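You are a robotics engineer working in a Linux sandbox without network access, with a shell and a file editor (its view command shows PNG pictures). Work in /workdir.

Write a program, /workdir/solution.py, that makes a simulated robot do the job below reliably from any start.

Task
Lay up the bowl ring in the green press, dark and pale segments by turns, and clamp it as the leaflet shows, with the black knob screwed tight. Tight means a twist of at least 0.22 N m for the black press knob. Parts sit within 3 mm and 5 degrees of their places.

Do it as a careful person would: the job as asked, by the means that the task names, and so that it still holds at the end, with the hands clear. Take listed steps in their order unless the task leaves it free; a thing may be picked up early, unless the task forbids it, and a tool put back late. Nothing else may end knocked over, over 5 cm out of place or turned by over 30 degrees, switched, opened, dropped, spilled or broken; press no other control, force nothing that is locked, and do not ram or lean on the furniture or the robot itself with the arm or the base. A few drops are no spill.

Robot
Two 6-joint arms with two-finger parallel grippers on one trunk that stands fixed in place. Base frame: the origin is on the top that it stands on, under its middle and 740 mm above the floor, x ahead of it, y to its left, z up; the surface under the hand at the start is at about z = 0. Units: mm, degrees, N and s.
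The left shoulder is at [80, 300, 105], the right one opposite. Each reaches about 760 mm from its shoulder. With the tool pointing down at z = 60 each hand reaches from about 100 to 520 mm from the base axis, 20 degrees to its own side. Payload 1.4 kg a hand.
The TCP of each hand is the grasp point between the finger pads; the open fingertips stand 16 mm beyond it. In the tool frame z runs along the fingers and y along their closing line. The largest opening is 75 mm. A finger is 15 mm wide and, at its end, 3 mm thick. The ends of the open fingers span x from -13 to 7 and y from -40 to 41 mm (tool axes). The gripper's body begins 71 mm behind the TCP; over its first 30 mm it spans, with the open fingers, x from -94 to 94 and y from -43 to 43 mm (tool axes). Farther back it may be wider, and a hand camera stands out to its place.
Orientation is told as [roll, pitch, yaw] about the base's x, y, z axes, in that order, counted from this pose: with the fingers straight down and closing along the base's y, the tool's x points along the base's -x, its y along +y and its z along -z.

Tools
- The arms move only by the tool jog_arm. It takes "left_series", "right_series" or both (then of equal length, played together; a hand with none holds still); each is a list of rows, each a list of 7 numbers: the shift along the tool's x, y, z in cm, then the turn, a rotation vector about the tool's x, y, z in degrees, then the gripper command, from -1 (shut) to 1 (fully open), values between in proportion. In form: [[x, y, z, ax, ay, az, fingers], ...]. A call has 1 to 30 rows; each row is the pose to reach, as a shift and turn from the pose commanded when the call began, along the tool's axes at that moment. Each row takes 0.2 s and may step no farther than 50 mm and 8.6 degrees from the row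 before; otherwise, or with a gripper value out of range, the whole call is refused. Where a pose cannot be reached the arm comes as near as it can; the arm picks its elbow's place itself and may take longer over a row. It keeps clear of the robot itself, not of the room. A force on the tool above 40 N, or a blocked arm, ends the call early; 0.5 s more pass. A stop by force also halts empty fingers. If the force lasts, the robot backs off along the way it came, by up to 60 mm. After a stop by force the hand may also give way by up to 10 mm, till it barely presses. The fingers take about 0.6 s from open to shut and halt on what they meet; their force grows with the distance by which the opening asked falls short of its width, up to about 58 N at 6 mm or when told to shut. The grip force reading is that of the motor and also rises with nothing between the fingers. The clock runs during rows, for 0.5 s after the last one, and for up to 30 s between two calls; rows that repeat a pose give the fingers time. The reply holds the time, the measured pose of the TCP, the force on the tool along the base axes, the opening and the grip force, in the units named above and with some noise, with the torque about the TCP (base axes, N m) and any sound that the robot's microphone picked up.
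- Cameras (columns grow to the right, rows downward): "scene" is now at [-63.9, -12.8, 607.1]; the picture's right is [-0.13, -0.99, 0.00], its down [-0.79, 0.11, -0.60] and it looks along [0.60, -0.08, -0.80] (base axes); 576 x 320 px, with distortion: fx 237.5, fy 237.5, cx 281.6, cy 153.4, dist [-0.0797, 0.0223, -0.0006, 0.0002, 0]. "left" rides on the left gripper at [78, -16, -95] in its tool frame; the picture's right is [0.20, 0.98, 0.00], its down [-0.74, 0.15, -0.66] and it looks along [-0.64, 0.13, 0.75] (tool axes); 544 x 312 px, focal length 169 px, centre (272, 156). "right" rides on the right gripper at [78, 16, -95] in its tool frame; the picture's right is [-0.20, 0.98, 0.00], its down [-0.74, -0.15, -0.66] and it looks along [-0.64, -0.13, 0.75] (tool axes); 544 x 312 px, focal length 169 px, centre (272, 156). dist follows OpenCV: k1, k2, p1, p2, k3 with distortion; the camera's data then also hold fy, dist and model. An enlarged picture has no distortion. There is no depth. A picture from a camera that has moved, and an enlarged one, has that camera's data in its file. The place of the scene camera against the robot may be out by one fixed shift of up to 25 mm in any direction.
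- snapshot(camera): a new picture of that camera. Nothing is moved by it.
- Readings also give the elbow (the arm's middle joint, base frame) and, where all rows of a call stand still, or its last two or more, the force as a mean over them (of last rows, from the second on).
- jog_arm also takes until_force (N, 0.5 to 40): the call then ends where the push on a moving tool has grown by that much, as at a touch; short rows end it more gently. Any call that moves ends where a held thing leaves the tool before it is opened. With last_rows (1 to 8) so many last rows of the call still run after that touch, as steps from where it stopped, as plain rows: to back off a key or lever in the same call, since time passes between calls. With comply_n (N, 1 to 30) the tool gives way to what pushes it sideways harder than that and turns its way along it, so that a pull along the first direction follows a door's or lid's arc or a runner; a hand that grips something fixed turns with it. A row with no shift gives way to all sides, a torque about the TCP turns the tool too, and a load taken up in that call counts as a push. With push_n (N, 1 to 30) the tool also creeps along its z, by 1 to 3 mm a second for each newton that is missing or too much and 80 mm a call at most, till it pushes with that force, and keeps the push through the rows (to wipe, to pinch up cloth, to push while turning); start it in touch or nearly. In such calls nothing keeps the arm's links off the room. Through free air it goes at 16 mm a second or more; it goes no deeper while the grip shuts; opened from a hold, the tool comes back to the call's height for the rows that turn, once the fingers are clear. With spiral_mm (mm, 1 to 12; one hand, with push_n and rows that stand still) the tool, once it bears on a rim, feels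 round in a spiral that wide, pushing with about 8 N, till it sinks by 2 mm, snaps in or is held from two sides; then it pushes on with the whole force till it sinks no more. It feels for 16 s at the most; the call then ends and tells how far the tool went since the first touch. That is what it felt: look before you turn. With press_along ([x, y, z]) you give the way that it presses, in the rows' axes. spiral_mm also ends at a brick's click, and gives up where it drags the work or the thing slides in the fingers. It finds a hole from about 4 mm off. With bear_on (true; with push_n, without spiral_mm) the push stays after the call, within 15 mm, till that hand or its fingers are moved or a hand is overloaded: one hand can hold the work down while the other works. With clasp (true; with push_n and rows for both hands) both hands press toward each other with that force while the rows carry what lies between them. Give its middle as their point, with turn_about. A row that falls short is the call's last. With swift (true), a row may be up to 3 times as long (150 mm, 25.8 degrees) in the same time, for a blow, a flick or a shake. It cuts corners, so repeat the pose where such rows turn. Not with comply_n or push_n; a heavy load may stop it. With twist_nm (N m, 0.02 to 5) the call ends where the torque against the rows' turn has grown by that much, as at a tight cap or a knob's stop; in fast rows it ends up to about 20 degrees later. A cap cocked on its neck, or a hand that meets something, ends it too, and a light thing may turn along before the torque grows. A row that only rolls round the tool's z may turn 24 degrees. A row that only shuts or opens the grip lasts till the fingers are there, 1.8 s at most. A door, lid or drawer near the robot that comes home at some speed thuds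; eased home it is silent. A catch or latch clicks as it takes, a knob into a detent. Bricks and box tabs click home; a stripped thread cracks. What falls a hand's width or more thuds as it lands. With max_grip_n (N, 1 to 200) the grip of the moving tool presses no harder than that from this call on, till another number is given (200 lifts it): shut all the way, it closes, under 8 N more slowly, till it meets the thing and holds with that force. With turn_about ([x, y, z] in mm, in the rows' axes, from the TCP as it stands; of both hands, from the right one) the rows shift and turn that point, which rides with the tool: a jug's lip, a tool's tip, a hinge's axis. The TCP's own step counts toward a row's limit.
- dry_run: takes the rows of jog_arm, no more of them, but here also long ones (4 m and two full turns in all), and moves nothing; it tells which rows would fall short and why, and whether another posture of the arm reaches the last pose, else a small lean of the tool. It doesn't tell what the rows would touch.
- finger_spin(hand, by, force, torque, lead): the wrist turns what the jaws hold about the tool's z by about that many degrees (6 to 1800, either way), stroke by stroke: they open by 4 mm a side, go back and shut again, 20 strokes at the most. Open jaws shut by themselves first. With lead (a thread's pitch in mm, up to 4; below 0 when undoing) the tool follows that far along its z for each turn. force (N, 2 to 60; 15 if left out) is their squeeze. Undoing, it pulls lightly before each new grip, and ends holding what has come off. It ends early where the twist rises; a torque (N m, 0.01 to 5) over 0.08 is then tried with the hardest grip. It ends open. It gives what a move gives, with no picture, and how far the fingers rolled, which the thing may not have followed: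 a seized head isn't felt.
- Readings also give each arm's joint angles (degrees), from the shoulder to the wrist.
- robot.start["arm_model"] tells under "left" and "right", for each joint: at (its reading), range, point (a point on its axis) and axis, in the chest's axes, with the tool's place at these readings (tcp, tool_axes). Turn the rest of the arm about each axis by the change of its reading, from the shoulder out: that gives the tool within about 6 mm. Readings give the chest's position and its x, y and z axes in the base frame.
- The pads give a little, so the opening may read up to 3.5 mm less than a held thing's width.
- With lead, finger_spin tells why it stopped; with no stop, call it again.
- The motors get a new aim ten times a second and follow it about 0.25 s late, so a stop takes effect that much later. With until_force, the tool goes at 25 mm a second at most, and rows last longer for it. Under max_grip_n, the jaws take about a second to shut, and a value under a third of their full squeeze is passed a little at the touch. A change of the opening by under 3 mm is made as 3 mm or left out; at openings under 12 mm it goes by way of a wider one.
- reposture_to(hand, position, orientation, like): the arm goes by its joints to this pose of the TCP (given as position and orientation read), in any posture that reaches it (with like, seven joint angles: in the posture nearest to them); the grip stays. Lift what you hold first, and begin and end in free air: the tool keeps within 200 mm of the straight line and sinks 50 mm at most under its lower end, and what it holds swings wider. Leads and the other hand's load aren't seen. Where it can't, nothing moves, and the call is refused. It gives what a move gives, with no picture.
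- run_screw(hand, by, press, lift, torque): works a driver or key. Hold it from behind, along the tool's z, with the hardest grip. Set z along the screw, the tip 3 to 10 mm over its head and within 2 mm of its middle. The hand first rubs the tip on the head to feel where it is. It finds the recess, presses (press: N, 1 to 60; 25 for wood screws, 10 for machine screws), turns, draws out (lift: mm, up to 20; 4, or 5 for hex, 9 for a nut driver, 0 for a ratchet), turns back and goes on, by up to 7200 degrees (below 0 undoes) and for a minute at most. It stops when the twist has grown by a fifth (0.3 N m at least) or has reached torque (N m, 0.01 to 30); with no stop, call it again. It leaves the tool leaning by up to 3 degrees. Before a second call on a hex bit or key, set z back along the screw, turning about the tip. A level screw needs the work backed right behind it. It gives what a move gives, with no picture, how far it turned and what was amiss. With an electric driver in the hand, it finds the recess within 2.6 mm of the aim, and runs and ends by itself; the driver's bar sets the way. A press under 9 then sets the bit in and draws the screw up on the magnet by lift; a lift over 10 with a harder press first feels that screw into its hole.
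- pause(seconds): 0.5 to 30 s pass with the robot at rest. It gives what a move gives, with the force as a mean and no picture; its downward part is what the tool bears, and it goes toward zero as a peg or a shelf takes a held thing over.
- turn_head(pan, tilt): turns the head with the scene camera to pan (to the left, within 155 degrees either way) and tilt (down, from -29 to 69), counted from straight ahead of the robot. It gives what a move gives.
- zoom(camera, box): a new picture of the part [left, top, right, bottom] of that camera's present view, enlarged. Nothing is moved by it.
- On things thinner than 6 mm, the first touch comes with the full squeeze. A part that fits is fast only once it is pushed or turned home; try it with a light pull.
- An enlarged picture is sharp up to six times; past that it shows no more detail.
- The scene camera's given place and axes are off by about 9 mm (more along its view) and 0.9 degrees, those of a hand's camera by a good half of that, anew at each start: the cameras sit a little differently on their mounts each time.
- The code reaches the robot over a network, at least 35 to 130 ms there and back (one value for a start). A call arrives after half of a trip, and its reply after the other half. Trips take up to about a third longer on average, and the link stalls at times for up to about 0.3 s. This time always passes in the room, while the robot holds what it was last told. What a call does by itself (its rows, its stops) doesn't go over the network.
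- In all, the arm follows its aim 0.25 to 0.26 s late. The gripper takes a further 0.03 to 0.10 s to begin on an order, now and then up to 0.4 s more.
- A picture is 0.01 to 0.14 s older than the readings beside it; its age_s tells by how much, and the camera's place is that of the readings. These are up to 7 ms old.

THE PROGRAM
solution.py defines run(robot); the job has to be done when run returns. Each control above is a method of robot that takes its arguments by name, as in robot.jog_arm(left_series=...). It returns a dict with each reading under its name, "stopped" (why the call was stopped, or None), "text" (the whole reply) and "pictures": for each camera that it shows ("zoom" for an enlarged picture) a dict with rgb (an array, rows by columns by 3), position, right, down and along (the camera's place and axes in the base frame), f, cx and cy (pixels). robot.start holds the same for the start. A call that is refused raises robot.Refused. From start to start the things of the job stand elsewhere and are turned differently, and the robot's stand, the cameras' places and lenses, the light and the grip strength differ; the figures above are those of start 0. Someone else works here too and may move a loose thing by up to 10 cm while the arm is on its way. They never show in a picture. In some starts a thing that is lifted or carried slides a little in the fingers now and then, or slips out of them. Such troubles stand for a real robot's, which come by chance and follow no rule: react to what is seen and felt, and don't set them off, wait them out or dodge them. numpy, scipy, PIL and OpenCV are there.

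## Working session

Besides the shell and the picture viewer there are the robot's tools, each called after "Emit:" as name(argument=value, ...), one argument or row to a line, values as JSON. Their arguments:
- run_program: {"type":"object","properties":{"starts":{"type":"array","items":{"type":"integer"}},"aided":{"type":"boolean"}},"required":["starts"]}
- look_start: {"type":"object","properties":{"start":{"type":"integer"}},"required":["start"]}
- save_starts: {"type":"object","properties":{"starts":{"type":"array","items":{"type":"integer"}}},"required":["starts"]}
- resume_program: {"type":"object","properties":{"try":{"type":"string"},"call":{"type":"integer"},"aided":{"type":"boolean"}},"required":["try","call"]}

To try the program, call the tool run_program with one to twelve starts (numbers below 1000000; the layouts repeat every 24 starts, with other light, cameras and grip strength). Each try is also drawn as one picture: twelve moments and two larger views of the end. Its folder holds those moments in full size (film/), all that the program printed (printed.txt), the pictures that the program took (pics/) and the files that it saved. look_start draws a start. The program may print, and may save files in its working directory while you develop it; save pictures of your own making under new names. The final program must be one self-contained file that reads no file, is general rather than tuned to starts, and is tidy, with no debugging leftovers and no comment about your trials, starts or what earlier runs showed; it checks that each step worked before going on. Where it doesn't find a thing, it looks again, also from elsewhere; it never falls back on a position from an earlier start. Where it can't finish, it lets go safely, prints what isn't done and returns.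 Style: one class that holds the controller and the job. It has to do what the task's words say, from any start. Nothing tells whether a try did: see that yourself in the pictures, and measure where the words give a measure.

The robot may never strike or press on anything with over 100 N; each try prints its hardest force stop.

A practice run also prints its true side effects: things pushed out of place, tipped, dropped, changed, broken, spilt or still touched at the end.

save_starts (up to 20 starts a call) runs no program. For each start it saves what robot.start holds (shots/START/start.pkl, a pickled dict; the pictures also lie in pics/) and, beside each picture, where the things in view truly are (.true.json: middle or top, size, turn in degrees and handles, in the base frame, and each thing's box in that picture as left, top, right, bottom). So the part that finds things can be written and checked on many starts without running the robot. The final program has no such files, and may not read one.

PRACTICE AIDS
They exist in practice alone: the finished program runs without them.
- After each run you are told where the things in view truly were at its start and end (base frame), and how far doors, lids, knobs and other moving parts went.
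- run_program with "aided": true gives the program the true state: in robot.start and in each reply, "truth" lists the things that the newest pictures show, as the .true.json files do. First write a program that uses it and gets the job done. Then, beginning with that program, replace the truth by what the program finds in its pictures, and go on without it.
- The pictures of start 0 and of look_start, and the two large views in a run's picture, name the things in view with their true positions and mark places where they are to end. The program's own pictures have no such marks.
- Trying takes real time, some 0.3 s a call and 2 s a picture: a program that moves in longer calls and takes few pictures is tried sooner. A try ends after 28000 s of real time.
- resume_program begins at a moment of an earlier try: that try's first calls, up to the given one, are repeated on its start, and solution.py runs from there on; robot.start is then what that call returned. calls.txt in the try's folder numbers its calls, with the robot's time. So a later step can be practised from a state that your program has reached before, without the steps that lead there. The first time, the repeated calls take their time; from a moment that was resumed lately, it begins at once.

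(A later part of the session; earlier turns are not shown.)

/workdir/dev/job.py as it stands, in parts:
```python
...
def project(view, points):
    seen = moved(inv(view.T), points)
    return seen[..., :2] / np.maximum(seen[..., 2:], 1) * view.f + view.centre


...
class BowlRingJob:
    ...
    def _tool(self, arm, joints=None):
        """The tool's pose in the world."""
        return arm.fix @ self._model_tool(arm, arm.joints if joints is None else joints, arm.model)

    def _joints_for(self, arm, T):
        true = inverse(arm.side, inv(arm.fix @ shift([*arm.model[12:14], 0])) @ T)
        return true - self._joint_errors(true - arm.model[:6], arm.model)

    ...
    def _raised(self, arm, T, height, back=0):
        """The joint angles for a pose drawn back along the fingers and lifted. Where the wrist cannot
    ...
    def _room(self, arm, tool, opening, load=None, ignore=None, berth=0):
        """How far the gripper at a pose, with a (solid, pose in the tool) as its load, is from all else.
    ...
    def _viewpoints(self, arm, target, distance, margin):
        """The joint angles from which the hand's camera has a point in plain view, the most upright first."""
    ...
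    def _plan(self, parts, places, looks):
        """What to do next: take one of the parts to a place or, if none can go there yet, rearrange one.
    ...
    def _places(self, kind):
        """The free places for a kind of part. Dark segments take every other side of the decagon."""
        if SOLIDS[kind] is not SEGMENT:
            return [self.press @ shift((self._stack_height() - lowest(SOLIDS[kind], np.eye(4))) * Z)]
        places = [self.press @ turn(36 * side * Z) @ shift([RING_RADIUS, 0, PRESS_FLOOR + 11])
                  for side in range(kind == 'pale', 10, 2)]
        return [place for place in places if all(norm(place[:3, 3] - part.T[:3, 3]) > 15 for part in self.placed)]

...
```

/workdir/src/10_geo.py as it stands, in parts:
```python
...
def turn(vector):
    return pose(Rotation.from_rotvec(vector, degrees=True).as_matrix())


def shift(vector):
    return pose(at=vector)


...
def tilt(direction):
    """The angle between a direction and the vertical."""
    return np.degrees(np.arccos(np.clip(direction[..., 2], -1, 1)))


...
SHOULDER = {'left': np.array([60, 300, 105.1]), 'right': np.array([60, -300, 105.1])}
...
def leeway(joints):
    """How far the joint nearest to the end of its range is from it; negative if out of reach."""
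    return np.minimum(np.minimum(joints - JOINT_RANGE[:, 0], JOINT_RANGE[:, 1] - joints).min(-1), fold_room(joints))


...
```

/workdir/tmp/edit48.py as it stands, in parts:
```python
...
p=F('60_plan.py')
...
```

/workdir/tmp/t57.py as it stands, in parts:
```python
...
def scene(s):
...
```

```bash
cd /workdir && sed -n 1420,1860p dev/final.py
```

```text
        """
        for offset, doubted in ((0, self.doubted), (-35, [])):
            if not self._candidates(kind):
                self._survey()
                self.loose = [part for part in self.loose if not any(
                    part.kind == other.kind == kind and norm((part.T - other.T)[:3, 3]) < 20 for other in doubted)]
            patches = [self.board[:3, 3] + [x + offset, y + offset, 20]
                       for x in (-140, 90) for y in (-340, -110, 110, 340)]
            for patch in sorted(patches, key=lambda patch: -abs(patch[1])):
                if not self._candidates(kind):
                    self._look_round(patch, kind)
        if not self._candidates(kind):
            raise RuntimeError(f'no {NAMES[kind]} was found')
        return self._candidates(kind)

    def _approach(self, parts, places):
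        """Choose one of the parts and a grip and bring the hand over it. The plan rests on a look from there."""
        kind, watcher = parts[0].kind, None
        for looks in range(5):
            plan = self._plan(parts, places, looks)
            if plan is None:
                self._doubt(parts[0])
                self._look_round(parts[0].T[:3, 3], kind)
                raise InterruptedError(f'no way to take the {NAMES[kind]} as it was seen')
            arm, spot = plan.arm, plan.part.T[:3, 3]
            if len(arm.sightings) < 4:
                self._calibrate(arm)
                return self._approach(parts, places)
            hover = self._raised(arm, plan.tool, 30, back=25)
            if arm is watcher and abs(hover - arm.joints).max() < 12 * looks ** 2:
                return plan
            arm.grip = 75.0
            self._travel(arm, hover, hold=3)
            if plan.part.seen and self._in_press(spot):  # measured against the press already
                self._sight_press(arm, self._press_view(arm))
                return plan
            arm.fix = np.eye(4)
            self._inspect(arm, spot, SOLIDS[kind].radius + 30, kind)
            parts = [part for part in self.loose if part.kind == kind and part.seen and norm(part.T[:3, 3] - spot) < 35]
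            if not parts:
                self._doubt(plan.part)
                self.tried.append((plan.tool, 30))
                self._look_at(arm, spot, 130, kind)
                raise InterruptedError(f'the {NAMES[kind]} is not where it was')
            watcher = arm
        raise InterruptedError(f'no steady view of the {NAMES[kind]}')

    def _take(self, plan):
        """Pinch a part as planned and lift it."""
        arm, tip = plan.arm, shift(TIP * Z)
        before = self._raised(arm, plan.tool, 6, back=20)
        arm.grip = min(75.0, plan.opening)
        self.tried.append((plan.tool, 14))
        self._travel(arm, before, hold=1)
        self._settle(arm, self._tool(arm, before), tip, (3, 6, 3), tries=3)
        self._glide(arm, plan.tool, hold=1)
        self._settle(arm, plan.tool, tip, (1.6, 1.6, 2), tries=6)
        miss = difference(plan.tool @ tip, self._tool(arm) @ tip)
        self.loose = [part for part in self.loose if part is not plan.part]
        if norm(miss[:2]) < 4 and -4 < miss[2] < 7:
            self._set_grip(arm, 0, rows=4)
        if abs(arm.opening - plan.width + 1.5) > 4.5 or arm.grip:
            self._let_go(arm, plan.opening)
            self._look_at(arm, plan.part.T[:3, 3], 130, plan.part.kind)
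            raise InterruptedError(f'the fingers missed the {NAMES[plan.part.kind]}')
        off = difference(inv(self._tool(arm)) @ plan.tool @ plan.held, plan.held) * [1, 0, 1, 0, 1, 0]
        arm.load = Record(kind=plan.part.kind, T=plan.part.T, width=arm.opening, held=nudged(plan.held, off))
        if plan.part.kind == 'plate' and self.plate_rest is None:
            self.plate_rest = plan.part.T
        self._glide(arm, shift(30 * Z) @ self._tool(arm))
        self._check_load(arm)

    @staticmethod
    def _check_load(arm):
        if arm.opening < arm.load.width - 6:
            raise InterruptedError(f'the {NAMES[arm.load.kind]} slipped out of the fingers')

    def _let_go(self, arm, opening):
        """Take the strain off, open the fingers and draw them away."""
        arm.load = None
        self._steer(arm, [arm.joints])
        self._set_grip(arm, opening)
        tool = self._tool(arm)
        if abs(tool[2, 1]) > 0.5:  # one finger lies under the part
            self._glide(arm, shift(-25 * unit(tool[:3, 2] * [1, 1, 0]) - 2 * Z) @ tool)
        self._glide(arm, shift(22 * Z) @ self._tool(arm) @ shift(-8 * Z))

    def _sight_load(self, arm):
        """Measure how the part sits in the fingers. Returns its pose as the camera has it."""
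        self._check_load(arm)
        load = arm.load
        middle = (self._tool(arm) @ load.held)[:3, 3]
        rings = [self._around(middle + up * Z, SOLIDS[load.kind].radius + 4) for up in (-10, 10)]
        view = self._hand_view(arm, np.vstack(rings))
        tool = self._tool(arm)
        fit = fit_held(view, load.kind, tool, load.held)
        if fit.support < 0.4:
            raise InterruptedError(f'the {NAMES[load.kind]} does not sit in the fingers as it should')
        load.held = inv(tool) @ fit.T
        return inv(view.T) @ fit.T

    def _press_view(self, arm):
        centre = self.press[:3, 3]
        outline = self._around(centre + PRESS_FLOOR * Z, PRESS_RADIUS)
        return self._hand_view(arm, np.vstack([outline, centre + (STUD_TOP + 8) * Z]))

    def _sight_both(self, arm):
        """Measure the load and the press from one stand of the hand, so that its own errors cancel."""
        in_camera = self._sight_load(arm)
        view = self._press_view(arm)
        view.blockers.append((OPAQUE[arm.load.kind], view.T @ in_camera))
        self._sight_press(arm, view)
        arm.load.held = nudged(arm.mount, arm.model[6:12]) @ in_camera

    def _set_down(self, arm):
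        """Put the load on a free spot of the board, after a look at that spot."""
        load, looked_at = arm.load, None

        def choose():
            return self._plan_rest(arm, load, load.held[None], [load.width], np.zeros(1), arm.joints[5:])

        for _ in range(4):
            rest = choose()
            if not rest:
                raise RuntimeError(f'there is no room to set the {NAMES[load.kind]} down')
            _, tool, final, _ = rest
            if looked_at is not None and norm(final[:3, 3] - looked_at) < 25:
                break
            self._travel(arm, self._raised(arm, tool, 55), hold=3)
            self._check_load(arm)
            looked_at = final[:3, 3]
            self._inspect(arm, looked_at, SOLIDS[load.kind].radius + 50, None)
        with suppress(InterruptedError):
            self._sight_load(arm)
        _, tool, final, _ = choose() or rest
        self._travel(arm, self._raised(arm, tool, 18))
        self._glide(arm, shift(3 * Z) @ tool, hold=1)
        self._lean(arm, min(self._tool(arm)[2, 3] - tool[2, 3], 8) + 8)
        self._check_load(arm)
        if self._tool(arm)[2, 3] > tool[2, 3] + 11:
            raise InterruptedError('something lies in the way')
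        self.last_lean = (tool @ load.held)[:3, 2]
        self._let_go(arm, load.width + (11 if abs(tool[2, 1]) > 0.5 else 16))
        self.loose.append(Record(kind=load.kind, T=final, merit=GOOD_MERIT[load.kind], seen=False))
        self.transfers += 1

    def _lean(self, arm, depth, aside=np.zeros(3)):
        """Aim the load so much lower by the shoulder, and aside by the wrist. What it meets holds it back softly."""
        J = jacobian(lambda q: self._tool(arm, q) @ arm.load.held, arm.joints)[[0, 1, 5], 3:]
        change = np.r_[0, 0, 0, solve(J.T @ J + 0.05 * np.eye(3), J.T @ aside)] + self._dip(arm, self._tool(arm), depth)
        lead = self._friction(arm, arm.joints) * np.sign(change) * ramp(abs(change), 0.1, 0.25)
        self._steer(arm, [arm.joints + change + lead], hold=1)

    def _goal(self, arm, place):
        """The tool's pose that has the load at a place, as it now sits in the fingers."""
        kind, held = arm.load.kind, arm.load.held
        tools = self._tools_at(kind, place, held)
        joints = self._joints_for(arm, tools)
        costs = self._place_costs(arm, kind, tools) + abs(joints[:, 5] - arm.joints[5]) / 100
        index, _ = self._cheapest(costs, lambda i: 0 if self._room(arm, tools[i], arm.load.width + 6) > -1 else np.inf)
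        if index is None:
            raise InterruptedError(f'the {NAMES[kind]} cannot go to its place in this grip')
        return tools[index]

    def _slide_in(self, arm, place, miss):
        """Slide the segment in the hand till it drops into the trough: outward from the low inner step,
        inward from the higher rim. `miss` tells how far it is out, aside and up from its place."""
        push, turns = 4, 0
        self._lean(arm, min(miss()[2], 11) + 2.5)
        while turns < 2 and miss()[2] < 7:
            out, aside, up = miss()
            self._lean(arm, up + 2, place[:3, :2] @ [push - out, -aside])
            up = miss()[2]
            if push > 0 and up < 1.4:
                return
            if push < 0:
                push = 4 if push < -14 or up < 3.5 else push - 5
            elif push > 13 or up > 4.2 and not turns:
                push, turns = -5, turns + 1
            else:
                push += 5

    def _seat(self, arm, place):
        """Seat the segment in the hand in the press's trough.

        It comes down just inside its place. Between neighbours it first comes in from outside, like a wedge.
        """
        outward, load = place[:3, 0], arm.load
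        between = any(norm((part.T - place)[:2, 3]) < 55 for part in self.placed + self.loose)

        def miss():
            return difference(self._tool(arm) @ load.held, goal @ load.held)[:3] @ place[:3, :3]

        for allowed in (1.4, 1.4, 2.2):
            self._travel(arm, self._raised(arm, shift(18 * between * outward) @ self._goal(arm, place), 32), hold=4)
            self._sight_both(arm)
            goal = self._goal(arm, place)
            joints = self._joints_for(arm, shift(2 * Z - 0.6 * outward) @ goal) + self._dip(arm, goal, -6)
            inside = self._tool(arm, joints)
            if between:
                self._settle(arm, shift(18 * outward + 24 * Z) @ inside, load.held, (2.5, 8, 2), tries=3)
                self._glide(arm, shift(18 * outward) @ inside, hold=1)
                self._settle(arm, shift(18 * outward) @ inside, load.held, (1.5, 1.5, 1.2), tries=4)
            if not between or miss()[2] < 13:
                self._glide(arm, inside, hold=1)
                self._settle(arm, inside, load.held, (0.8 if between else 0.6, 2, 1), tries=4 if between else 6)
                self._slide_in(arm, place, miss)
            self._check_load(arm)
            if miss()[2] < allowed:
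                break
            self._glide(arm, shift(30 * Z) @ self._tool(arm))
        else:
            self.ring_checked = False
            raise InterruptedError('the segment does not go down into the trough')
        self._let_go(arm, 32)
        self._note_placed(load.kind, place)
        self.ring_checked = bool(self._missing(load.kind))

    def _note_placed(self, kind, place):
        self.placed.append(Record(kind=kind, T=place))
        self.transfers, self.tried = 0, []

    def _ring_views(self):
        """Pictures of the ring from three sides."""
        arm, target, views, been = self.main, self.press[:3, 3] + PRESS_FLOOR * Z, [], [Z]
        arm.grip = 75.0
        choices = np.array(self._viewpoints(arm, target, 220, 25) + self._viewpoints(arm, target, 280, 25))
        sides = (self._tool(arm, choices) @ arm.mount)[:, :3, 3] - target
        for _ in range(3):
            novelty = norm(unit(sides)[:, None] - been, axis=2).min(1).clip(0, 0.75)
            best = np.argmax(novelty - abs(choices - arm.joints).max(1) / 1000 - norm(sides, axis=1) / 600)
            been.append(unit(sides[best]))
            self._travel(arm, choices[best], hold=4)
            view = self._press_view(arm)
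            if self._sight_press(arm, view):
                view.blockers += [(PRESS, self.press)] + [(SEGMENT, part.T) for part in self.placed]
                views.append(view)
        if len(views) < 2:
            raise InterruptedError('the ring could not be made out')
        return views

    def _review(self):
        """Look the ring over. Segments that do not sit in the trough count as loose again."""
        views, seated = self._ring_views(), []
        self.ring_checked = True
        if len(self.placed) == 10 and not self._candidates('plate'):  # a lost plate may have slid down the stud
            place = self._places('plate')[0]
            hub = fit_pose(views, OPAQUE['plate'], place, [2, 2, 2, 1, 1, 1], [6, 3, 2.5, 2.5])
            if hub.support > 0.65 and norm(difference(hub.T, place)[:3]) < 2:
                self._note_placed('plate', place)
                return
        for part in self.placed:
            others = [Record(**vars(view) | {'blockers': [b for b in view.blockers if b[1] is not part.T]})
                      for view in views]
            fit = fit_pose(others, SEGMENT, part.T, [2, 2, 2, 6, 6, 4], [6, 3, 2.5, 2.5])
            error = difference(fit.T, part.T)
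            if fit.support > 0.6 and norm(error[:2]) < 2.8 and error[2] < 1.3 and norm(error[3:]) < 3.5:
                seated.append(part)
            else:
                self.loose.append(Record(kind=part.kind, T=fit.T, merit=2, seen=fit.support > 0.6))
        self.placed = seated

    def _find_stud(self, arm, place):
        """Set the hole of the part in the hand on the stud's tip. Returns the pose in which it is to end.

        The joints have more play than the hole has round the tip, so the last word is the camera's.
        """
        load, top = arm.load, self._stack_height()
        self._travel(arm, self._raised(arm, shift((STUD_TOP + 8 - top) * Z) @ self._goal(arm, place), 12), hold=4)
        self._sight_both(arm)
        seat = self._goal(arm, place) @ load.held
        mouth = inv(seat) @ shift([*place[:2, 3], top])

        def miss():
            return (self._tool(arm) @ load.held @ mouth)[:3, 3] - [*place[:2, 3], STUD_TOP]

        self._glide(arm, shift((STUD_TOP + 8 - top) * Z) @ seat @ inv(load.held), hold=1)
        for aside in np.vstack([[0, 0], [0, 0], polygon(1.4, 4), polygon(2.4, 6, 30)]):
            for _ in range(4):
                above = shift([*aside, STUD_TOP + 4 - top]) @ seat @ inv(load.held)
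                self._settle(arm, above, load.held @ mouth, (0.4, 2, 5), tries=5)
                self._sight_both(arm)
                if norm(miss()[:2] - aside) < 0.7:
                    break
            self._lean(arm, miss()[2] + 7)
            if miss()[2] < -2.5:
                return seat
            self._lean(arm, -4)
        raise InterruptedError(f'the {NAMES[load.kind]} did not find the stud')

    def _thread(self, arm, place):
        """Slide the plate or the collar in the hand down the stud."""
        load, seat = arm.load, self._find_stud(arm, place)
        for depth in (1, 6, 12):
            self._glide(arm, shift(-depth * Z) @ seat @ inv(load.held), hold=1)
            self._lean(arm, 5)
            self._check_load(arm)
            if (self._tool(arm) @ load.held)[2, 3] < seat[2, 3] + 6:
                break
        else:
            self._glide(arm, shift((STUD_TOP + 8 - self._stack_height()) * Z) @ seat @ inv(load.held))
            raise InterruptedError(f'the {NAMES[load.kind]} does not slide down the stud')
        self._let_go(arm, load.width + 16)
        self._note_placed(load.kind, place)
        self._glide(arm, shift(25 * Z) @ self._tool(arm))

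    def _swing(self, arm, height, way, most_lean):
        """The joint angles that swing the hand round the stud, clockwise for way 1, in steps of
        7.5 degrees and as far as they go. The knob in its grip is at the given height.

        Where the wrist cannot bend down far enough, the hand leans a little, which the pads allow.
        """
        knob = self._tool(arm) @ arm.load.held
        yaws = np.degrees(np.arctan2(knob[1, 0], knob[0, 0])) - way * 7.5 * np.arange(33)
        knobs = shift([*self.press[:2, 3], height]) @ turn(np.outer(yaws, Z))
        excess = self._joints_for(arm, knobs @ inv(arm.load.held))[:, 3] - JOINT_RANGE[3, 1]
        lean, hinge = np.clip(0.7 * excess, 0, most_lean), unit(np.cross(self.press[:3, 3] - SHOULDER[arm.side], Z))
        joints = self._joints_for(arm, nudged(knobs, np.outer(lean, np.r_[0, 0, 0, hinge])) @ inv(arm.load.held))
        return joints[:1 + np.cumprod(leeway(joints[1:]) > -1).sum()]

    def _stroke(self, arm, path, stride):
        """Turn the knob in the fingers along a swing, or till it is tight. Returns the angle.

        The twist is read at rest, between moves of so many steps at the most.
        """
        start = self._tool(arm)
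        while len(path) and arm.twist < TIGHTENING:
            steps = stride if arm.twist < 0.17 else 2
            self._follow(arm, path[:steps])
            path = path[steps:]
        return (30 - difference(self._tool(arm), start)[5]) % 360 - 30

    def _screw(self, arm, place):
        """Screw down the knob, which the hand holds on the stud's tip, stroke by stroke."""
        load, due, turned = arm.load, 360 * (THREAD_TOP - self._stack_height()) / THREAD_PITCH, 0
        load.held = load.held @ turn(np.degrees(np.arctan2(-load.held[1, 0], load.held[1, 1])) * Z)
        for stroke in range(70):
            height = place[2, 3] + THREAD_PITCH * max(0, due - turned) / 360
            most_lean = min(0.5 * stroke, 6)  # the thread is started square
            try:
                path = self._swing(arm, height - (3 if turned < 400 else 1), 1, most_lean)[1:]
                turned += self._stroke(arm, path, 6 if turned < 0.8 * due else 3)
                if arm.twist >= TIGHTENING:
                    break
                self._set_grip(arm, 68)
                load.held = pose(DOWN, [-6, 0, 1])
                back = self._swing(arm, height, -1, most_lean)
                self._follow(arm, back[:1 + (len(back) - 1) // 8 * 8], hold=1)  # its six lobes repeat every 8 steps
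                self._set_grip(arm, 0, rows=2)
            except (InterruptedError, self.robot.Refused) as trouble:
                print(f'Turning on: {trouble}.')
                self._get_in_step(arm)
            self._check_load(arm)
        tight = arm.twist >= TIGHTENING
        self._let_go(arm, 68)
        self._glide(arm, shift(25 * Z) @ self._tool(arm))
        if not tight or turned < 0.7 * due:
            raise RuntimeError('the knob did not screw down tight')
        self._note_placed('knob', place)

    def _empty_hand(self, arm):
        """Set down what a hand still holds, or look for what it has lost."""
        if arm.load:
            self._get_in_step(arm)
            self._set_grip(arm, 0)
            if arm.opening > arm.load.width - 6:
                self._glide(arm, shift(30 * Z) @ self._tool(arm))
                self._set_down(arm)
            else:
                self._let_go(arm, 20)
                self.ring_checked = not (self.placed and self._missing('plate'))
                self._survey()

    def _lower_load(self, arm):
        """The last resort: lower what a hand still holds onto what lies under it, and let go."""
        if arm.load:
            self._get_in_step(arm)
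            T = self._tool(arm) @ arm.load.held
            self._glide(arm, shift((self._ground(T[:3, 3]) - lowest(SOLIDS[arm.load.kind], T)) * Z) @ self._tool(arm))
            self._let_go(arm, arm.load.width + 16)

    def _step(self, kind):
        """Bring one part of a kind to its place, or into a better position for that."""
        for arm in self.arms:
            self._empty_hand(arm)
        if self.main is None:
            self._find_board()
            self._balance_colours()
            self.main = min(self.arms, key=lambda arm: norm(SHOULDER[arm.side][:2] - self.press[:2, 3]))
            self._survey()
        self._calibrate(self.main)
        strays = [part for part in self._candidates(kind) if self._in_press(part.T[:3, 3], SOLIDS[kind].radius - 10)]
        if self.ring_checked:
            plan = self._approach(self._find(kind), self._places(kind))
        elif strays:
            plan = self._approach(strays, [])  # what has fallen onto the ring has to go before that is looked over
        else:
            self._review()
            return
        self._take(plan)
        if plan.place is None:
            self._set_down(plan.arm)
        elif SOLIDS[kind] is SEGMENT:
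            self._seat(plan.arm, plan.place)
        elif kind == 'knob':
            self._find_stud(plan.arm, plan.place)
            self._screw(plan.arm, plan.place)
        else:
            self._thread(plan.arm, plan.place)

    def _assemble(self):
        """Bring the parts to their places in the leaflet's order."""
        for _ in range(60):
            kind = next(filter(self._missing, SOLIDS), None)
            if kind is None:
                return
            try:
                self._step(kind)
            except (InterruptedError, self.robot.Refused) as trouble:
                print(f'Starting this step afresh: {trouble}.')
        raise RuntimeError('too many steps went amiss')

    def do(self):
        """Do the job, leave both hands empty and clear, and tell what is not done."""
        try:
            self._assemble()
        except Exception as trouble:  # whatever it was, the hands have to let go and get clear
            print(f'Giving up: {trouble}.')
        for arm in self.arms:
            for step in (self._empty_hand, self._lower_load, self._park):
                with suppress(Exception):
                    step(arm)
        undone = [f'{self._missing(kind)} x {NAMES[kind]}' for kind in SOLIDS if self._missing(kind)]
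        print('Not done: ' + ', '.join(undone) + '.' if undone else 'The ring is laid up and clamped.')


def run(robot):
    BowlRingJob(robot).do()
```

```bash
cd /workdir && cat tmp/t70.py; echo ------; cat tmp/t67.py; echo -----; cat tmp/t57.py; ls tmp | tail -30; nproc
```

```text
"""Monte Carlo near the base"""
import sys; sys.path.insert(0,'/workdir/tmp')
from t57 import *
from t67 import feasible
def one(seed):
    j=scene((12,20,2)[seed%3]); rng=np.random.default_rng(seed); S=SHOULDER[j.main.side]; out=[]
    for n in range(25):
        r=rng.uniform(85,160); a=np.radians(rng.uniform(-60,60)); side=rng.random()<0.35
        T=shift([S[0]+r*np.cos(a),S[1]+r*np.sin(a),11])@turn(rng.uniform(0,360)*Z)@turn(side*rng.choice([-90,90])*Y)
        if T[0,3]>j.board[0,3]-195: continue
        part=Record(kind='pale',T=T,merit=2,seen=True); j.loose=[part]; res=[]
        for skews in ([0],[20,-20],[40,-40]):
            res.append(min(feasible(j,Record(kind='pale',T=shift(T[:3,3])@turn(k*Z)@shift(-T[:3,3])@T)) if not j.__setattr__('loose',[]) else 0 for k in skews))
        out.append((r,side,*np.minimum.accumulate(res)))
    return out
if __name__=='__main__':
    with Pool(2) as p: R=np.array([x for r in p.imap(one,range(24)) for x in r])
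    for lo in range(85,160,15): m=(R[:,0]>=lo)&(R[:,0]<lo+15); print(lo,m.sum(),np.isfinite(R[m,2:]).mean(0).round(2))
------
"""Monte Carlo: can a part that the co-worker moved still be picked?"""
import sys; sys.path.insert(0,'/workdir/tmp')
from t57 import *
def feasible(j,part):
    best=-99
    for arm in j.arms:
        ways=grips(part.kind,part.T); q=j._joints_for(arm,ways.tool); c=j._pick_costs(ways,q); check=j._pick_check(arm,ways)
        for i in np.argsort(c)[:1500]:
            if c[i]==np.inf: break
            if check(i)[0]: return c[i]+check(i)[1]
    return np.inf
def one(s):
    j=scene(s); rng=np.random.default_rng(s); out=[]
    for part in j.loose:
        if part.kind=='plate': continue
        T0=part.T; solid=SOLIDS[part.kind]
        for n in range(int(sys.argv[1])):
            a=rng.uniform(0,2*np.pi); T=shift(rng.uniform(45,100)*np.array([np.cos(a),np.sin(a),0]))@T0
            if not is_level(T): T=shift(T[:3,3])@turn(rng.uniform(0,360)*Z)
            p=T[:3,3]; loc=abs(moved(inv(j.board),p[None])[0,:2])-BOARD_SIZE/2
            r=min(norm(p[:2]-S[:2]) for S in SHOULDER.values())
            if j._in_press(p,25) or -12<loc.max()<25 or r<85 or any(norm((o.T-T)[:2,3])<SOLIDS[o.kind].radius+25 for o in j.loose if o is not part): continue
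            T[2,3]+=j._ground(p)-lowest(solid,T); part.T=T
            hard=r<165 or loc.max()>0 or p[0]>520
            out.append((s,part.kind,*p[:2].round(),round(r),round(T[2,2]),feasible(j,part) if hard else 0))
        part.T=T0
    return out
if __name__=='__main__':
    with Pool(2) as p: R=[x for r in p.imap(one,range(24)) for x in r]
    bad=[x for x in R if x[-1]==np.inf]; print(len(R),len(bad))
    for x in bad[:int(sys.argv[2])]: print(*x[:-1],end=' | ')
    print(); print('near own base',sum(x[4]<165 for x in bad),'of',sum(x[4]<165 for x in R),'other',sum(x[4]>=165 for x in bad))
-----
import sys,glob,os,time; sys.path.insert(0,'/workdir/dev')
from replay_scene import *
from multiprocessing import Pool
def truth(s):
    th={}
    for k in [s]+[k for k in range(3000,3120) if k%24==s]:
        for f in sorted(glob.glob(f'/workdir/shots/{k}/pics/000_*.true.json')):
            for t in json.load(open(f))['things']:
                if not any(t['name']==n and norm(np.subtract(c,t['centre']))<5 for n,c in th): th[(t['name'],tuple(t['centre']))]=t
    return list(th.values())
KIND={'walnut segment':'dark','maple segment':'pale','clear press plate':'plate','brass collar':'collar','black press knob':'knob'}
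def scene(s):
    class R: start=pickle.load(open(f'/workdir/shots/{s}/start.pkl','rb'))
    j=BowlRingJob(R); th=truth(s)
    for arm in j.arms: arm.parked=True; arm.joints=arm.aim=folded(60 if arm.side=='left' else -60)
    pl=[t for t in th if 'plate' in t['name']][0]['centre']; j.press=shift([pl[0]-90,pl[1]+200,0]); j.board=shift([30,0,0])@j.press
    j.main=min(j.arms,key=lambda arm: norm(SHOULDER[arm.side][:2]-j.press[:2,3]))
    for t in th:
        if t['name'] in KIND:
            k=KIND[t['name']]; c=np.array(t['centre']); T=shift(c)@turn((t['yaw']+90)*Z)
            if t['tilt']>80 and SOLIDS[k] is SEGMENT:
                psi=np.radians(t['yaw']); y=-np.array([np.cos(psi),np.sin(psi),0]); T=pose(np.c_[Z,y,np.cross(Z,y)],c)
                if j._top_up(T) is not T: T=pose(np.c_[-Z,y,np.cross(-Z,y)],c)
            j.loose.append(Record(kind=k,T=T,merit=2,seen=True,tilt=t['tilt']))
    return j
orig=job.resting_attitudes
def one(s):
    j=scene(s); out=[]
    for part in j.loose:
        if part.tilt>80 and SOLIDS[part.kind] is SEGMENT:
            line=f"{s} {part.kind} {part.T[:2,3]} long {'up' if part.T[2,0]>0 else 'dn'}"
            for pen in (13,):
                job.resting_attitudes=lambda kind,T: [(np.eye(4), 0, 27), (turn(180 * X), pen, 27), (turn(90 * Y), 20, 25), (turn(-90 * Y), 20, 25)]
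                plan=j._plan([part],[],0)
                if plan is None: line+=' | none'; continue
                _,tool,final,_=j._plan_rest(plan.arm,part,plan.held[None],[plan.width],np.zeros(1),j._joints_for(plan.arm,plan.tool)[5:])
                line+=f" | {plan.arm.side[0]} w{plan.width:.0f} cost {plan.cost:.1f} pick {tilt(-plan.tool[:3,2]):.0f} put {tilt(-tool[:3,2]):.0f} top {final[2,2]:.0f}"
            out.append(line)
    return out
if __name__=='__main__':
    with Pool(2) as p:
        for r in p.imap(one,range(24)):
            for l in r: print(l)
t66.py
t67.py
t68.py
t69.py
t70.py
tilts.py
views_019_start0.pkl
views_019_start10.pkl
views_019_start12.pkl
views_019_start13.pkl
views_019_start17.pkl
views_019_start2.pkl
views_019_start22.pkl
views_019_start8.pkl
views_021_start17.pkl
views_021_start8.pkl
views_022_start11.pkl
views_022_start2.pkl
views_025_start10.pkl
views_025_start14.pkl
views_025_start15.pkl
views_025_start16.pkl
views_025_start19.pkl
views_025_start2.pkl
views_025_start20.pkl
views_025_start3.pkl
views_027_start30.pkl
views_027_start34.pkl
views_027_start37.pkl
views_027_start42.pkl
2
```

```bash
cd /workdir && ls runs | tail -30; cat runs/043_start3116/printed.txt | uniq -c | head -20; ls runs/043_start3116 runs/043_start3116/film; cat dev/main_harness.py; cat dev/cfg.json
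```

```text
038_start10
039_start29
040_start29
041_start2413
041_start3002
041_start3008
041_start3009
041_start3011
041_start3012
041_start3015
041_start3016
041_start3020
041_start3065
041_start3091
041_start3106
042_start3065
043_start3025
043_start3047
043_start3064
043_start3082
043_start3093
043_start3103
043_start3116
043_start4802
043_start4808
043_start4814
043_start4817
043_start4818
044_start20
044_start9
      1 Starting this step afresh: the pale segment is not where it was.
     48 Starting this step afresh: no way to take the pale segment as it was seen.
      1 Giving up: too many steps went amiss.
      1 Not done: 1 x pale segment, 1 x clear plate, 1 x brass collar, 1 x black knob.
runs/043_start3116:
calls.txt
film
film.png
pics
printed.txt
solution.py

runs/043_start3116/film:
00_0s.png
01_43s.png
02_92s.png
03_145s.png
04_230s.png
05_363s.png
06_598s.png
07_740s.png
08_913s.png
09_1133s.png
10_1394s.png
11_1714s.png
import sys; sys.path.insert(0,'/workdir/dev')
from harness import *
import job,os,json
def run(robot):
    R=Rec(robot); keep_code(); cfg=json.load(open('/workdir/dev/cfg.json')); sys.stdout=open('out.txt','w',buffering=1)
    try:
        if cfg.get('state'):
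            j=job.BowlRingJob.__new__(job.BowlRingJob); j.__dict__.update(pickle.load(open(cfg['state'],'rb'))); j.robot=R
            base=int(cfg['state'].split('_')[-1][:-4]); json.dump(cfg,open('cfg.json','w'))
        else: j=job.BowlRingJob(R); base=0
        def mark(label):
            d={k:v for k,v in vars(j).items() if k!='robot' and not callable(v)}; pickle.dump(d,open(f'state_{label}_{base+len(R.log)-1}.pkl','wb'))
        j.mark=mark
        if cfg.get('drop'): inject(j,R,cfg['drop'])
        try:
            if cfg.get('code'): exec(open(cfg['code']).read(),dict(vars(job),j=j,R=R))
            elif cfg.get("state"): j.do()
            else: j.do()
        except RuntimeError as e: print('END',e)
        except BaseException: print(traceback.format_exc()); raise
    finally: R.save(); sys.stdout=sys.__stdout__
{}
```

```bash
cd /workdir && cat dev/replay_scene.py | head -20; cat > tmp/t71.py <<'E'
"""whole near-base chain offline"""
import sys,time; sys.path.insert(0,'/workdir/tmp')
from t57 import *
def one(seed):
    j=scene((12,20,2)[seed%3]); rng=np.random.default_rng(seed); S=SHOULDER[j.main.side]; out=[]
    for n in range(8):
        r=rng.uniform(88,140); a=np.radians(rng.uniform(-60,60)); side=rng.random()<0.35
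        T=shift([S[0]+r*np.cos(a),S[1]+r*np.sin(a),11])@turn(rng.uniform(0,360)*Z)@turn(side*rng.choice([-90,90])*Y)
        if T[0,3]>j.board[0,3]-195: continue
        part=Record(kind='pale',T=T,merit=2,seen=True); j.loose=[part]
        t=time.time(); plan=j._plan([part],j._places('pale'),0); t=time.time()-t
        nv=[[len(j._viewpoints(arm,T[:3,3],d,30)) for d in (230,300,380)] for arm in j.arms]
        if plan is None: out.append(f'r {r:.0f} a {np.degrees(a):.0f} side {side:d} NONE views {nv} t {t:.1f}'); continue
        arm=plan.arm; hover=j._raised(arm,plan.tool,30,back=25); before=j._raised(arm,plan.tool,6,back=20)
        H=j._tool(arm,hover); cam=H@arm.mount; L=j.lenses[arm.side]
        px=project(Record(T=cam,f=L['f'],centre=np.array([L['cx'],L['cy']])),T[None,:3,3])[0]
        q=j._joints_for(arm,plan.tool); lift=j._joints_for(arm,np.array([shift(h*Z)@plan.tool for h in (10,20,30)]))
        lq=j._raised(arm,shift(10*Z)@plan.tool,20)
        out.append(f'r {r:.0f} a {np.degrees(a):.0f} side {side:d} {arm.side[0]} {"direct" if plan.place is not None else "transf"} cost {plan.cost:.1f} tilt {tilt(-plan.tool[:3,2]):.0f} q {q.round()} lee {leeway(q):.1f} hov {leeway(hover):.1f} room {j._room(arm,H,75):.0f} d {(H-plan.tool)[:3,3].round()} bef {leeway(before):.1f} {(j._tool(arm,before)-plan.tool)[:3,3].round()} lift {leeway(lift).round(1)} px {px.round()} views {nv} t {t:.1f}')
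    return out
if __name__=='__main__':
    with Pool(2) as p:
        for r in p.imap(one,range(8)):
            for l in r: print(l)
E
timeout 550 python tmp/t71.py
```

```text
"""Replay the scene pictures of an unaided run offline."""
import sys,json,pickle,numpy as np,cv2
sys.path.insert(0,'/workdir/dev')
import job
from job import *
np.set_printoptions(precision=1,suppress=True,linewidth=160)
def pic(run,name):
    d=json.load(open(f'/workdir/runs/{run}/pics/{name}.json')); d['rgb']=cv2.imread(f'/workdir/runs/{run}/pics/{name}.png')[...,::-1].copy(); return d
class Fake:
    Refused=KeyError
    def __init__(s,run,layout):
        s.run=run; s.start=pickle.load(open(f'/workdir/shots/{layout}/start.pkl','rb'))
        s.start['pictures']={c:pic(run,'000_'+c) for c in ('scene','left','right')}; s.queue=[]
    def turn_head(s,**k): pass
    def pause(s,**k): pass
    def snapshot(s,camera): return {'pictures':{camera:pic(s.run,s.queue.pop(0)+'_'+camera)}}
    def zoom(s,**k): return {'pictures':{'zoom':pic(s.run,s.queue.pop(0)+'_zoom')}}
def setup(run,layout,first=('008','009','012','013','014')):
    R=Fake(run,layout); j=BowlRingJob(R)
    for arm in j.arms:
r 95 a 27 side 0 l transf cost 20.6 tilt 40 q [-73.  59.  43.  61. 127.  76.] lee 9.0 hov 3.5 room 19 d [ 7.  3. 49.] bef 5.7 [10.  8. 21.] lift [ 6.3  3.1 -0.9] px [266.  92.] views [[3, 12, 5], [0, 0, 0]] t 0.2
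r 115 a 54 side 1 r transf cost 22.7 tilt 30 q [ 55.  11. 128.  71.  88. -14.] lee 1.5 hov 3.2 room 35 d [ 8. 10. 52.] bef 4.4 [ 6.  8. 23.] lift [1.7 2.  2.4] px [272. 126.] views [[13, 15, 9], [0, 0, 0]] t 0.9
r 110 a 39 side 0 r direct cost 5.8 tilt 23 q [ 64.  -2. 138.  66.  97. -40.] lee 1.3 hov 5.8 room 23 d [ 1. 10. 53.] bef 3.7 [ 1.  8. 24.] lift [1.5 1.8 2.3] px [271. 124.] views [[15, 15, 4], [0, 0, 0]] t 0.0
r 89 a 30 side 0 l transf cost 17.9 tilt 33 q [ -69.   52.   63.   48.  119. -105.] lee 10.7 hov 12.3 room 19 d [ 9. 10. 51.] bef 12.0 [ 7.  8. 23.] lift [10.7 10.7 10.7] px [272. 128.] views [[8, 12, 5], [0, 0, 0]] t 0.2
r 104 a -6 side 1 r transf cost 19.7 tilt 26 q [ 18.   2. 136.  68.  96. -33.] lee 3.7 hov 5.1 room 23 d [ 9.  6. 52.] bef 6.3 [ 8.  5. 24.] lift [3.9 4.2 4.6] px [271. 124.] views [[0, 5, 6], [0, 0, 0]] t 0.4
r 99 a -29 side 0 r direct cost 6.6 tilt 30 q [-15.   7. 133.  69.  93. -23.] lee 0.8 hov 4.0 room 19 d [12. -2. 52.] bef 3.8 [10. -2. 23.] lift [1.1 1.6 2.2] px [272. 126.] views [[0, 1, 5], [0, 0, 0]] t 0.0
r 139 a 55 side 0 r direct cost 2.1 tilt 11 q [ 61.  -9. 137.  61.  85. -44.] lee 5.5 hov 10.5 room 36 d [ 4.  3. 55.] bef 7.7 [ 3.  2. 26.] lift [6.1 6.7 7.5] px [269. 116.] views [[24, 15, 5], [4, 0, 0]] t 0.0
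r 102 a -41 side 0 r direct cost 3.9 tilt 14 q [-49. -11. 141.  64.  92.  34.] lee 1.6 hov 7.7 room 22 d [ 5. -4. 54.] bef 4.9 [ 4. -3. 25.] lift [2.4 3.4 4.3] px [279. 118.] views [[0, 0, 3], [0, 0, 0]] t 0.0
r 120 a 33 side 0 r direct cost 4.5 tilt 32 q [ 47.  13. 128.  70.  97. -11.] lee 2.1 hov 4.0 room 36 d [ 6. 11. 51.] bef 4.7 [ 5.  9. 23.] lift [2.3 2.5 2.8] px [276. 128.] views [[19, 17, 4], [0, 0, 0]] t 0.0
r 102 a -24 side 0 l direct cost 7.0 tilt 33 q [-35.  12. 131.  70.  88.  19.] lee 0.8 hov 3.3 room 30 d [11. -8. 51.] bef 3.7 [ 9. -7. 23.] lift [1.  1.2 1.6] px [273. 129.] views [[0, 0, 0], [9, 11, 6]] t 0.0
r 126 a -37 side 1 l transf cost 16.2 tilt 21 q [-17.  -0. 135.  65.  99. -24.] lee 3.9 hov 8.3 room 36 d [ 9.  1. 53.] bef 6.4 [ 7.  1. 25.] lift [4.5 5.3 6.2] px [270. 121.] views [[0, 0, 0], [22, 18, 4]] t 0.6
r 122 a 7 side 1 l transf cost 16.4 tilt 21 q [ 34.  -4. 138.  64. 101. -30.] lee 3.5 hov 8.2 room 34 d [ 4.  8. 53.] bef 6.0 [ 3.  7. 25.] lift [3.9 4.3 4.8] px [270. 121.] views [[0, 0, 0], [0, 4, 5]] t 0.4
r 110 a 16 side 0 l direct cost 4.0 tilt 20 q [  6.  -2. 136.  65.  90.  29.] lee 2.2 hov 7.5 room 10 d [ 9.  1. 53.] bef 5.3 [ 7.  1. 25.] lift [2.8 3.5 4.3] px [274. 122.] views [[0, 0, 0], [0, 4, 5]] t 0.0
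r 108 a -38 side 1 l transf cost 17.5 tilt 20 q [-52.  -3. 136.  66.  89.  33.] lee 5.2 hov 6.5 room 16 d [ 5. -7. 53.] bef 7.9 [ 4. -6. 25.] lift [5.7 6.2 6.8] px [274. 120.] views [[0, 0, 0], [15, 16, 4]] t 0.4
r 128 a -22 side 0 l direct cost 4.2 tilt 20 q [-47.  -4. 138.  64.  82.  50.] lee 1.9 hov 6.3 room 36 d [ 3. -8. 53.] bef 4.1 [ 2. -6. 25.] lift [2.2 2.6 3.1] px [274. 122.] views [[3, 0, 0], [14, 10, 4]] t 0.0
r 124 a -47 side 1 l transf cost 14.5 tilt 20 q [-66.  -1. 135.  65.  86.  39.] lee 5.2 hov 7.5 room 36 d [ 2. -8. 53.] bef 7.7 [ 2. -7. 25.] lift [5.5 6.  6.5] px [275. 120.] views [[0, 0, 0], [19, 16, 4]] t 0.6
r 123 a 42 side 0 l direct cost 4.2 tilt 32 q [ 49.  15. 126.  71.  94.  -6.] lee 2.7 hov 3.2 room 36 d [ 7. 11. 51.] bef 5.4 [ 6.  9. 23.] lift [2.8 3.  3.3] px [269. 128.] views [[0, 0, 0], [0, 0, 3]] t 0.0
r 92 a -32 side 0 r direct cost 21.4 tilt 34 q [-32.  11. 132.  71.  95.  25.] lee 0.9 hov 2.3 room 34 d [13. -5. 51.] bef 4.3 [10. -4. 23.] lift [1.1 1.4 1.8] px [283. 124.] views [[0, 1, 5], [0, 0, 0]] t 0.1
r 94 a -13 side 0 NONE views [[0, 4, 5], [0, 0, 0]] t 0.1
r 126 a 55 side 1 r transf cost 21.3 tilt 20 q [ 61. -18. 142.  69. 106. 100.] lee 0.7 hov 4.0 room 21 d [-3.  8. 53.] bef 3.3 [-3.  6. 25.] lift [1.4 2.2 3.1] px [276. 103.] views [[18, 15, 8], [0, 0, 0]] t 0.5
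r 104 a 47 side 0 r direct cost 6.4 tilt 30 q [ 57.   9. 132.  69.  91. -20.] lee 0.7 hov 4.3 room 23 d [ 6. 11. 52.] bef 3.6 [ 5.  8. 23.] lift [0.9 1.3 1.8] px [271. 127.] views [[13, 15, 7], [0, 0, 0]] t 0.0
r 128 a -56 side 0 r direct cost 7.6 tilt 21 q [-34.  -5. 138.  68.  93. -77.] lee 3.6 hov 4.9 room 33 d [ 8. -4. 53.] bef 6.0 [ 6. -3. 25.] lift [3.9 4.3 4.7] px [264. 119.] views [[0, 0, 1], [0, 0, 0]] t 0.1
r 122 a 52 side 1 r transf cost 12.3 tilt 32 q [ 49.  15. 125.  72.  89.   2.] lee 3.6 hov 2.2 room 36 d [ 9. 10. 51.] bef 6.4 [ 7.  8. 23.] lift [3.7 3.9 4.2] px [275. 125.] views [[17, 16, 7], [0, 0, 0]] t 0.7
r 137 a 1 side 0 r direct cost 1.7 tilt 18 q [-23.  -5. 138.  61.  79.  36.] lee 3.6 hov 8.0 room 36 d [ 4. -7. 54.] bef 5.7 [ 3. -5. 25.] lift [3.9 4.4 4.9] px [275. 122.] views [[5, 7, 3], [3, 0, 0]] t 0.0
r 108 a 36 side 1 l transf cost 27.7 tilt 32 q [-75.  55.  47.  61. 117.  57.] lee 13.0 hov 7.8 room 20 d [ 5.  3. 51.] bef 9.9 [ 8.  7. 23.] lift [10.4  7.3  3.7] px [271.  92.] views [[16, 16, 4], [0, 0, 0]] t 0.4
r 116 a 48 side 0 r direct cost 4.8 tilt 35 q [ 57.  17. 126.  72.  94.  -6.] lee 2.3 hov 2.1 room 36 d [ 6. 13. 50.] bef 5.0 [ 5. 10. 22.] lift [2.3 2.4 2.6] px [276. 130.] views [[16, 15, 6], [0, 0, 0]] t 0.0
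r 139 a -16 side 0 r direct cost 3.2 tilt 14 q [  4.  -7. 138.  63.  94. -59.] lee 2.7 hov 7.5 room 36 d [ 6.  2. 54.] bef 5.0 [ 5.  2. 25.] lift [3.1 3.7 4.3] px [270. 119.] views [[0, 4, 4], [5, 0, 0]] t 0.0
r 97 a 13 side 0 r direct cost 4.4 tilt 26 q [ 35.   1. 138.  67.  95. -31.] lee 3.3 hov 5.7 room 16 d [ 8.  8. 52.] bef 5.9 [ 6.  6. 24.] lift [3.4 3.7 4.1] px [271. 126.] views [[6, 8, 6], [0, 0, 0]] t 0.0
r 95 a -0 side 0 r direct cost 17.7 tilt 40 q [ 40.  11. 137.  70. 101. -40.] lee 0.7 hov 2.7 room 11 d [ 9. 13. 49.] bef 3.1 [ 7. 11. 21.] lift [0.5 0.4 0.4] px [269. 131.] views [[0, 6, 5], [0, 0, 0]] t 0.1
r 138 a -18 side 1 r transf cost 17.0 tilt 14 q [-41.  -9. 139.  61.  81.  40.] lee 2.5 hov 7.2 room 36 d [ 1. -6. 54.] bef 4.7 [ 1. -5. 25.] lift [3.  3.5 4.2] px [275. 118.] views [[0, 4, 4], [6, 0, 0]] t 0.7
r 137 a 10 side 1 r transf cost 15.9 tilt 14 q [ 30.  -7. 138.  61.  98. -34.] lee 4.7 hov 9.6 room 19 d [ 3.  5. 54.] bef 7.0 [ 2.  4. 25.] lift [5.2 5.7 6.4] px [275. 118.] views [[8, 8, 3], [3, 0, 0]] t 0.7
r 130 a 37 side 0 l direct cost 3.4 tilt 28 q [ 25.  12. 127.  69.  84.  11.] lee 3.0 hov 5.0 room 36 d [11.  3. 52.] bef 5.6 [ 9.  2. 24.] lift [3.2 3.5 4. ] px [269. 126.] views [[2, 0, 0], [0, 1, 3]] t 0.0
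r 108 a -11 side 1 l transf cost 17.8 tilt 28 q [-44.   1. 138.  66.  77.  26.] lee 2.7 hov 6.6 room 8 d [  4. -11.  52.] bef 5.2 [ 3. -9. 24.] lift [2.8 3.  3.4] px [269. 124.] views [[0, 0, 0], [5, 7, 5]] t 0.4
r 140 a 18 side 1 l transf cost 10.6 tilt 32 q [ -2.  15. 126.  69.  79.  19.] lee 8.6 hov 4.3 room 36 d [12. -5. 51.] bef 11.0 [10. -4. 23.] lift [9.  9.4 9.9] px [269. 126.] views [[7, 0, 0], [0, 4, 4]] t 0.4
r 135 a 41 side 0 l direct cost 0.7 tilt 11 q [ 57.  -9. 139.  60.  95. -30.] lee 4.7 hov 10.2 room 36 d [ 0.  5. 55.] bef 7.2 [ 0.  4. 26.] lift [5.6 6.3 7. ] px [271. 118.] views [[4, 0, 0], [0, 0, 3]] t 0.0
r 123 a -53 side 0 l direct cost 2.5 tilt 25 q [-24.   0. 137.  64. 103. -29.] lee 3.9 hov 8.1 room 35 d [10.  1. 53.] bef 6.2 [ 8.  1. 24.] lift [4.1 4.3 4.7] px [269. 124.] views [[0, 0, 0], [16, 15, 7]] t 0.0
r 91 a 22 side 0 l direct cost 11.6 tilt 34 q [ 21.  11. 132.  71.  95.  25.] lee 0.5 hov 2.8 room 26 d [12.  7. 51.] bef 3.8 [10.  6. 23.] lift [0.7 1.  1.4] px [277. 128.] views [[0, 0, 0], [0, 1, 5]] t 0.0
r 135 a 45 side 1 l transf cost 16.0 tilt 21 q [ 19.  -2. 136.  63.  78.  32.] lee 5.2 hov 9.4 room 26 d [ 9. -2. 53.] bef 7.6 [ 7. -2. 25.] lift [5.5 5.9 6.4] px [270. 121.] views [[4, 0, 0], [0, 0, 2]] t 0.3
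r 114 a -8 side 1 l transf cost 11.2 tilt 35 q [-38.  11. 133.  68.  76.  21.] lee 4.0 hov 5.0 room 29 d [  7. -13.  50.] bef 6.2 [  5. -10.  22.] lift [4.3 4.8 5.4] px [269. 128.] views [[0, 0, 0], [3, 9, 6]] t 0.3
r 94 a -54 side 0 r direct cost 8.7 tilt 20 q [-45. -12. 141.  66. 103.  43.] lee 2.0 hov 6.3 room 18 d [ 9. -1. 53.] bef 4.4 [ 7. -1. 25.] lift [2.8 3.6 4.5] px [283. 113.] views [[0, 0, 3], [0, 0, 0]] t 0.1
r 110 a 46 side 0 r direct cost 4.6 tilt 17 q [ 63.  -7. 139.  65.  92. -40.] lee 1.5 hov 6.5 room 23 d [ 3.  7. 54.] bef 4.0 [ 2.  5. 25.] lift [1.9 2.4 3. ] px [269. 121.] views [[15, 15, 7], [0, 0, 0]] t 0.0
r 121 a 48 side 0 r direct cost 2.2 tilt 21 q [ 22.  -3. 139.  63.  79.  29.] lee 3.4 hov 7.9 room 33 d [ 9. -1. 53.] bef 5.8 [ 7. -1. 25.] lift [3.6 4.  4.5] px [275. 123.] views [[17, 15, 6], [0, 0, 0]] t 0.0
r 133 a -59 side 0 r direct cost 3.5 tilt 20 q [-36.  -2. 137.  64.  97. -50.] lee 3.3 hov 7.7 room 36 d [ 8. -2. 53.] bef 5.6 [ 7. -2. 25.] lift [3.6 4.  4.5] px [270. 123.] views [[0, 0, 1], [3, 0, 0]] t 0.0
r 112 a -24 side 1 r transf cost 20.8 tilt 30 q [-18.  10. 129.  70.  90. -17.] lee 2.0 hov 3.2 room 33 d [12. -4. 52.] bef 4.9 [ 9. -3. 23.] lift [2.2 2.5 3. ] px [272. 126.] views [[0, 2, 5], [0, 0, 0]] t 0.2
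r 114 a 6 side 0 r direct cost 6.4 tilt 32 q [ 11.  13. 127.  71.  92.  -4.] lee 1.1 hov 2.9 room 36 d [13.  3. 51.] bef 3.9 [10.  3. 23.] lift [1.2 1.4 1.7] px [276. 127.] views [[1, 8, 6], [0, 0, 0]] t 0.0
r 120 a 59 side 1 r transf cost 22.6 tilt 20 q [ 49.  -8. 137.  70.  96.  83.] lee 2.9 hov 3.0 room 34 d [ 3.  8. 53.] bef 6.0 [ 3.  6. 25.] lift [3.4 4.1 4.8] px [282. 109.] views [[16, 15, 8], [0, 0, 0]] t 0.5
r 90 a -56 side 0 r direct cost 8.6 tilt 26 q [-62.   0. 137.  68.  95.  38.] lee 4.0 hov 4.5 room 17 d [ 7. -9. 52.] bef 6.6 [ 5. -7. 24.] lift [4.3 4.7 5.2] px [284. 121.] views [[0, 0, 4], [0, 0, 0]] t 0.1
r 136 a 16 side 0 r direct cost 2.9 tilt 25 q [ 48.  -2. 139.  62. 106. -38.] lee 2.5 hov 6.3 room 36 d [ 0. 10. 53.] bef 4.5 [ 0.  8. 24.] lift [2.7 3.  3.4] px [276. 125.] views [[10, 8, 3], [6, 0, 0]] t 0.0
r 89 a -37 side 0 NONE views [[0, 0, 5], [0, 0, 0]] t 0.0
```

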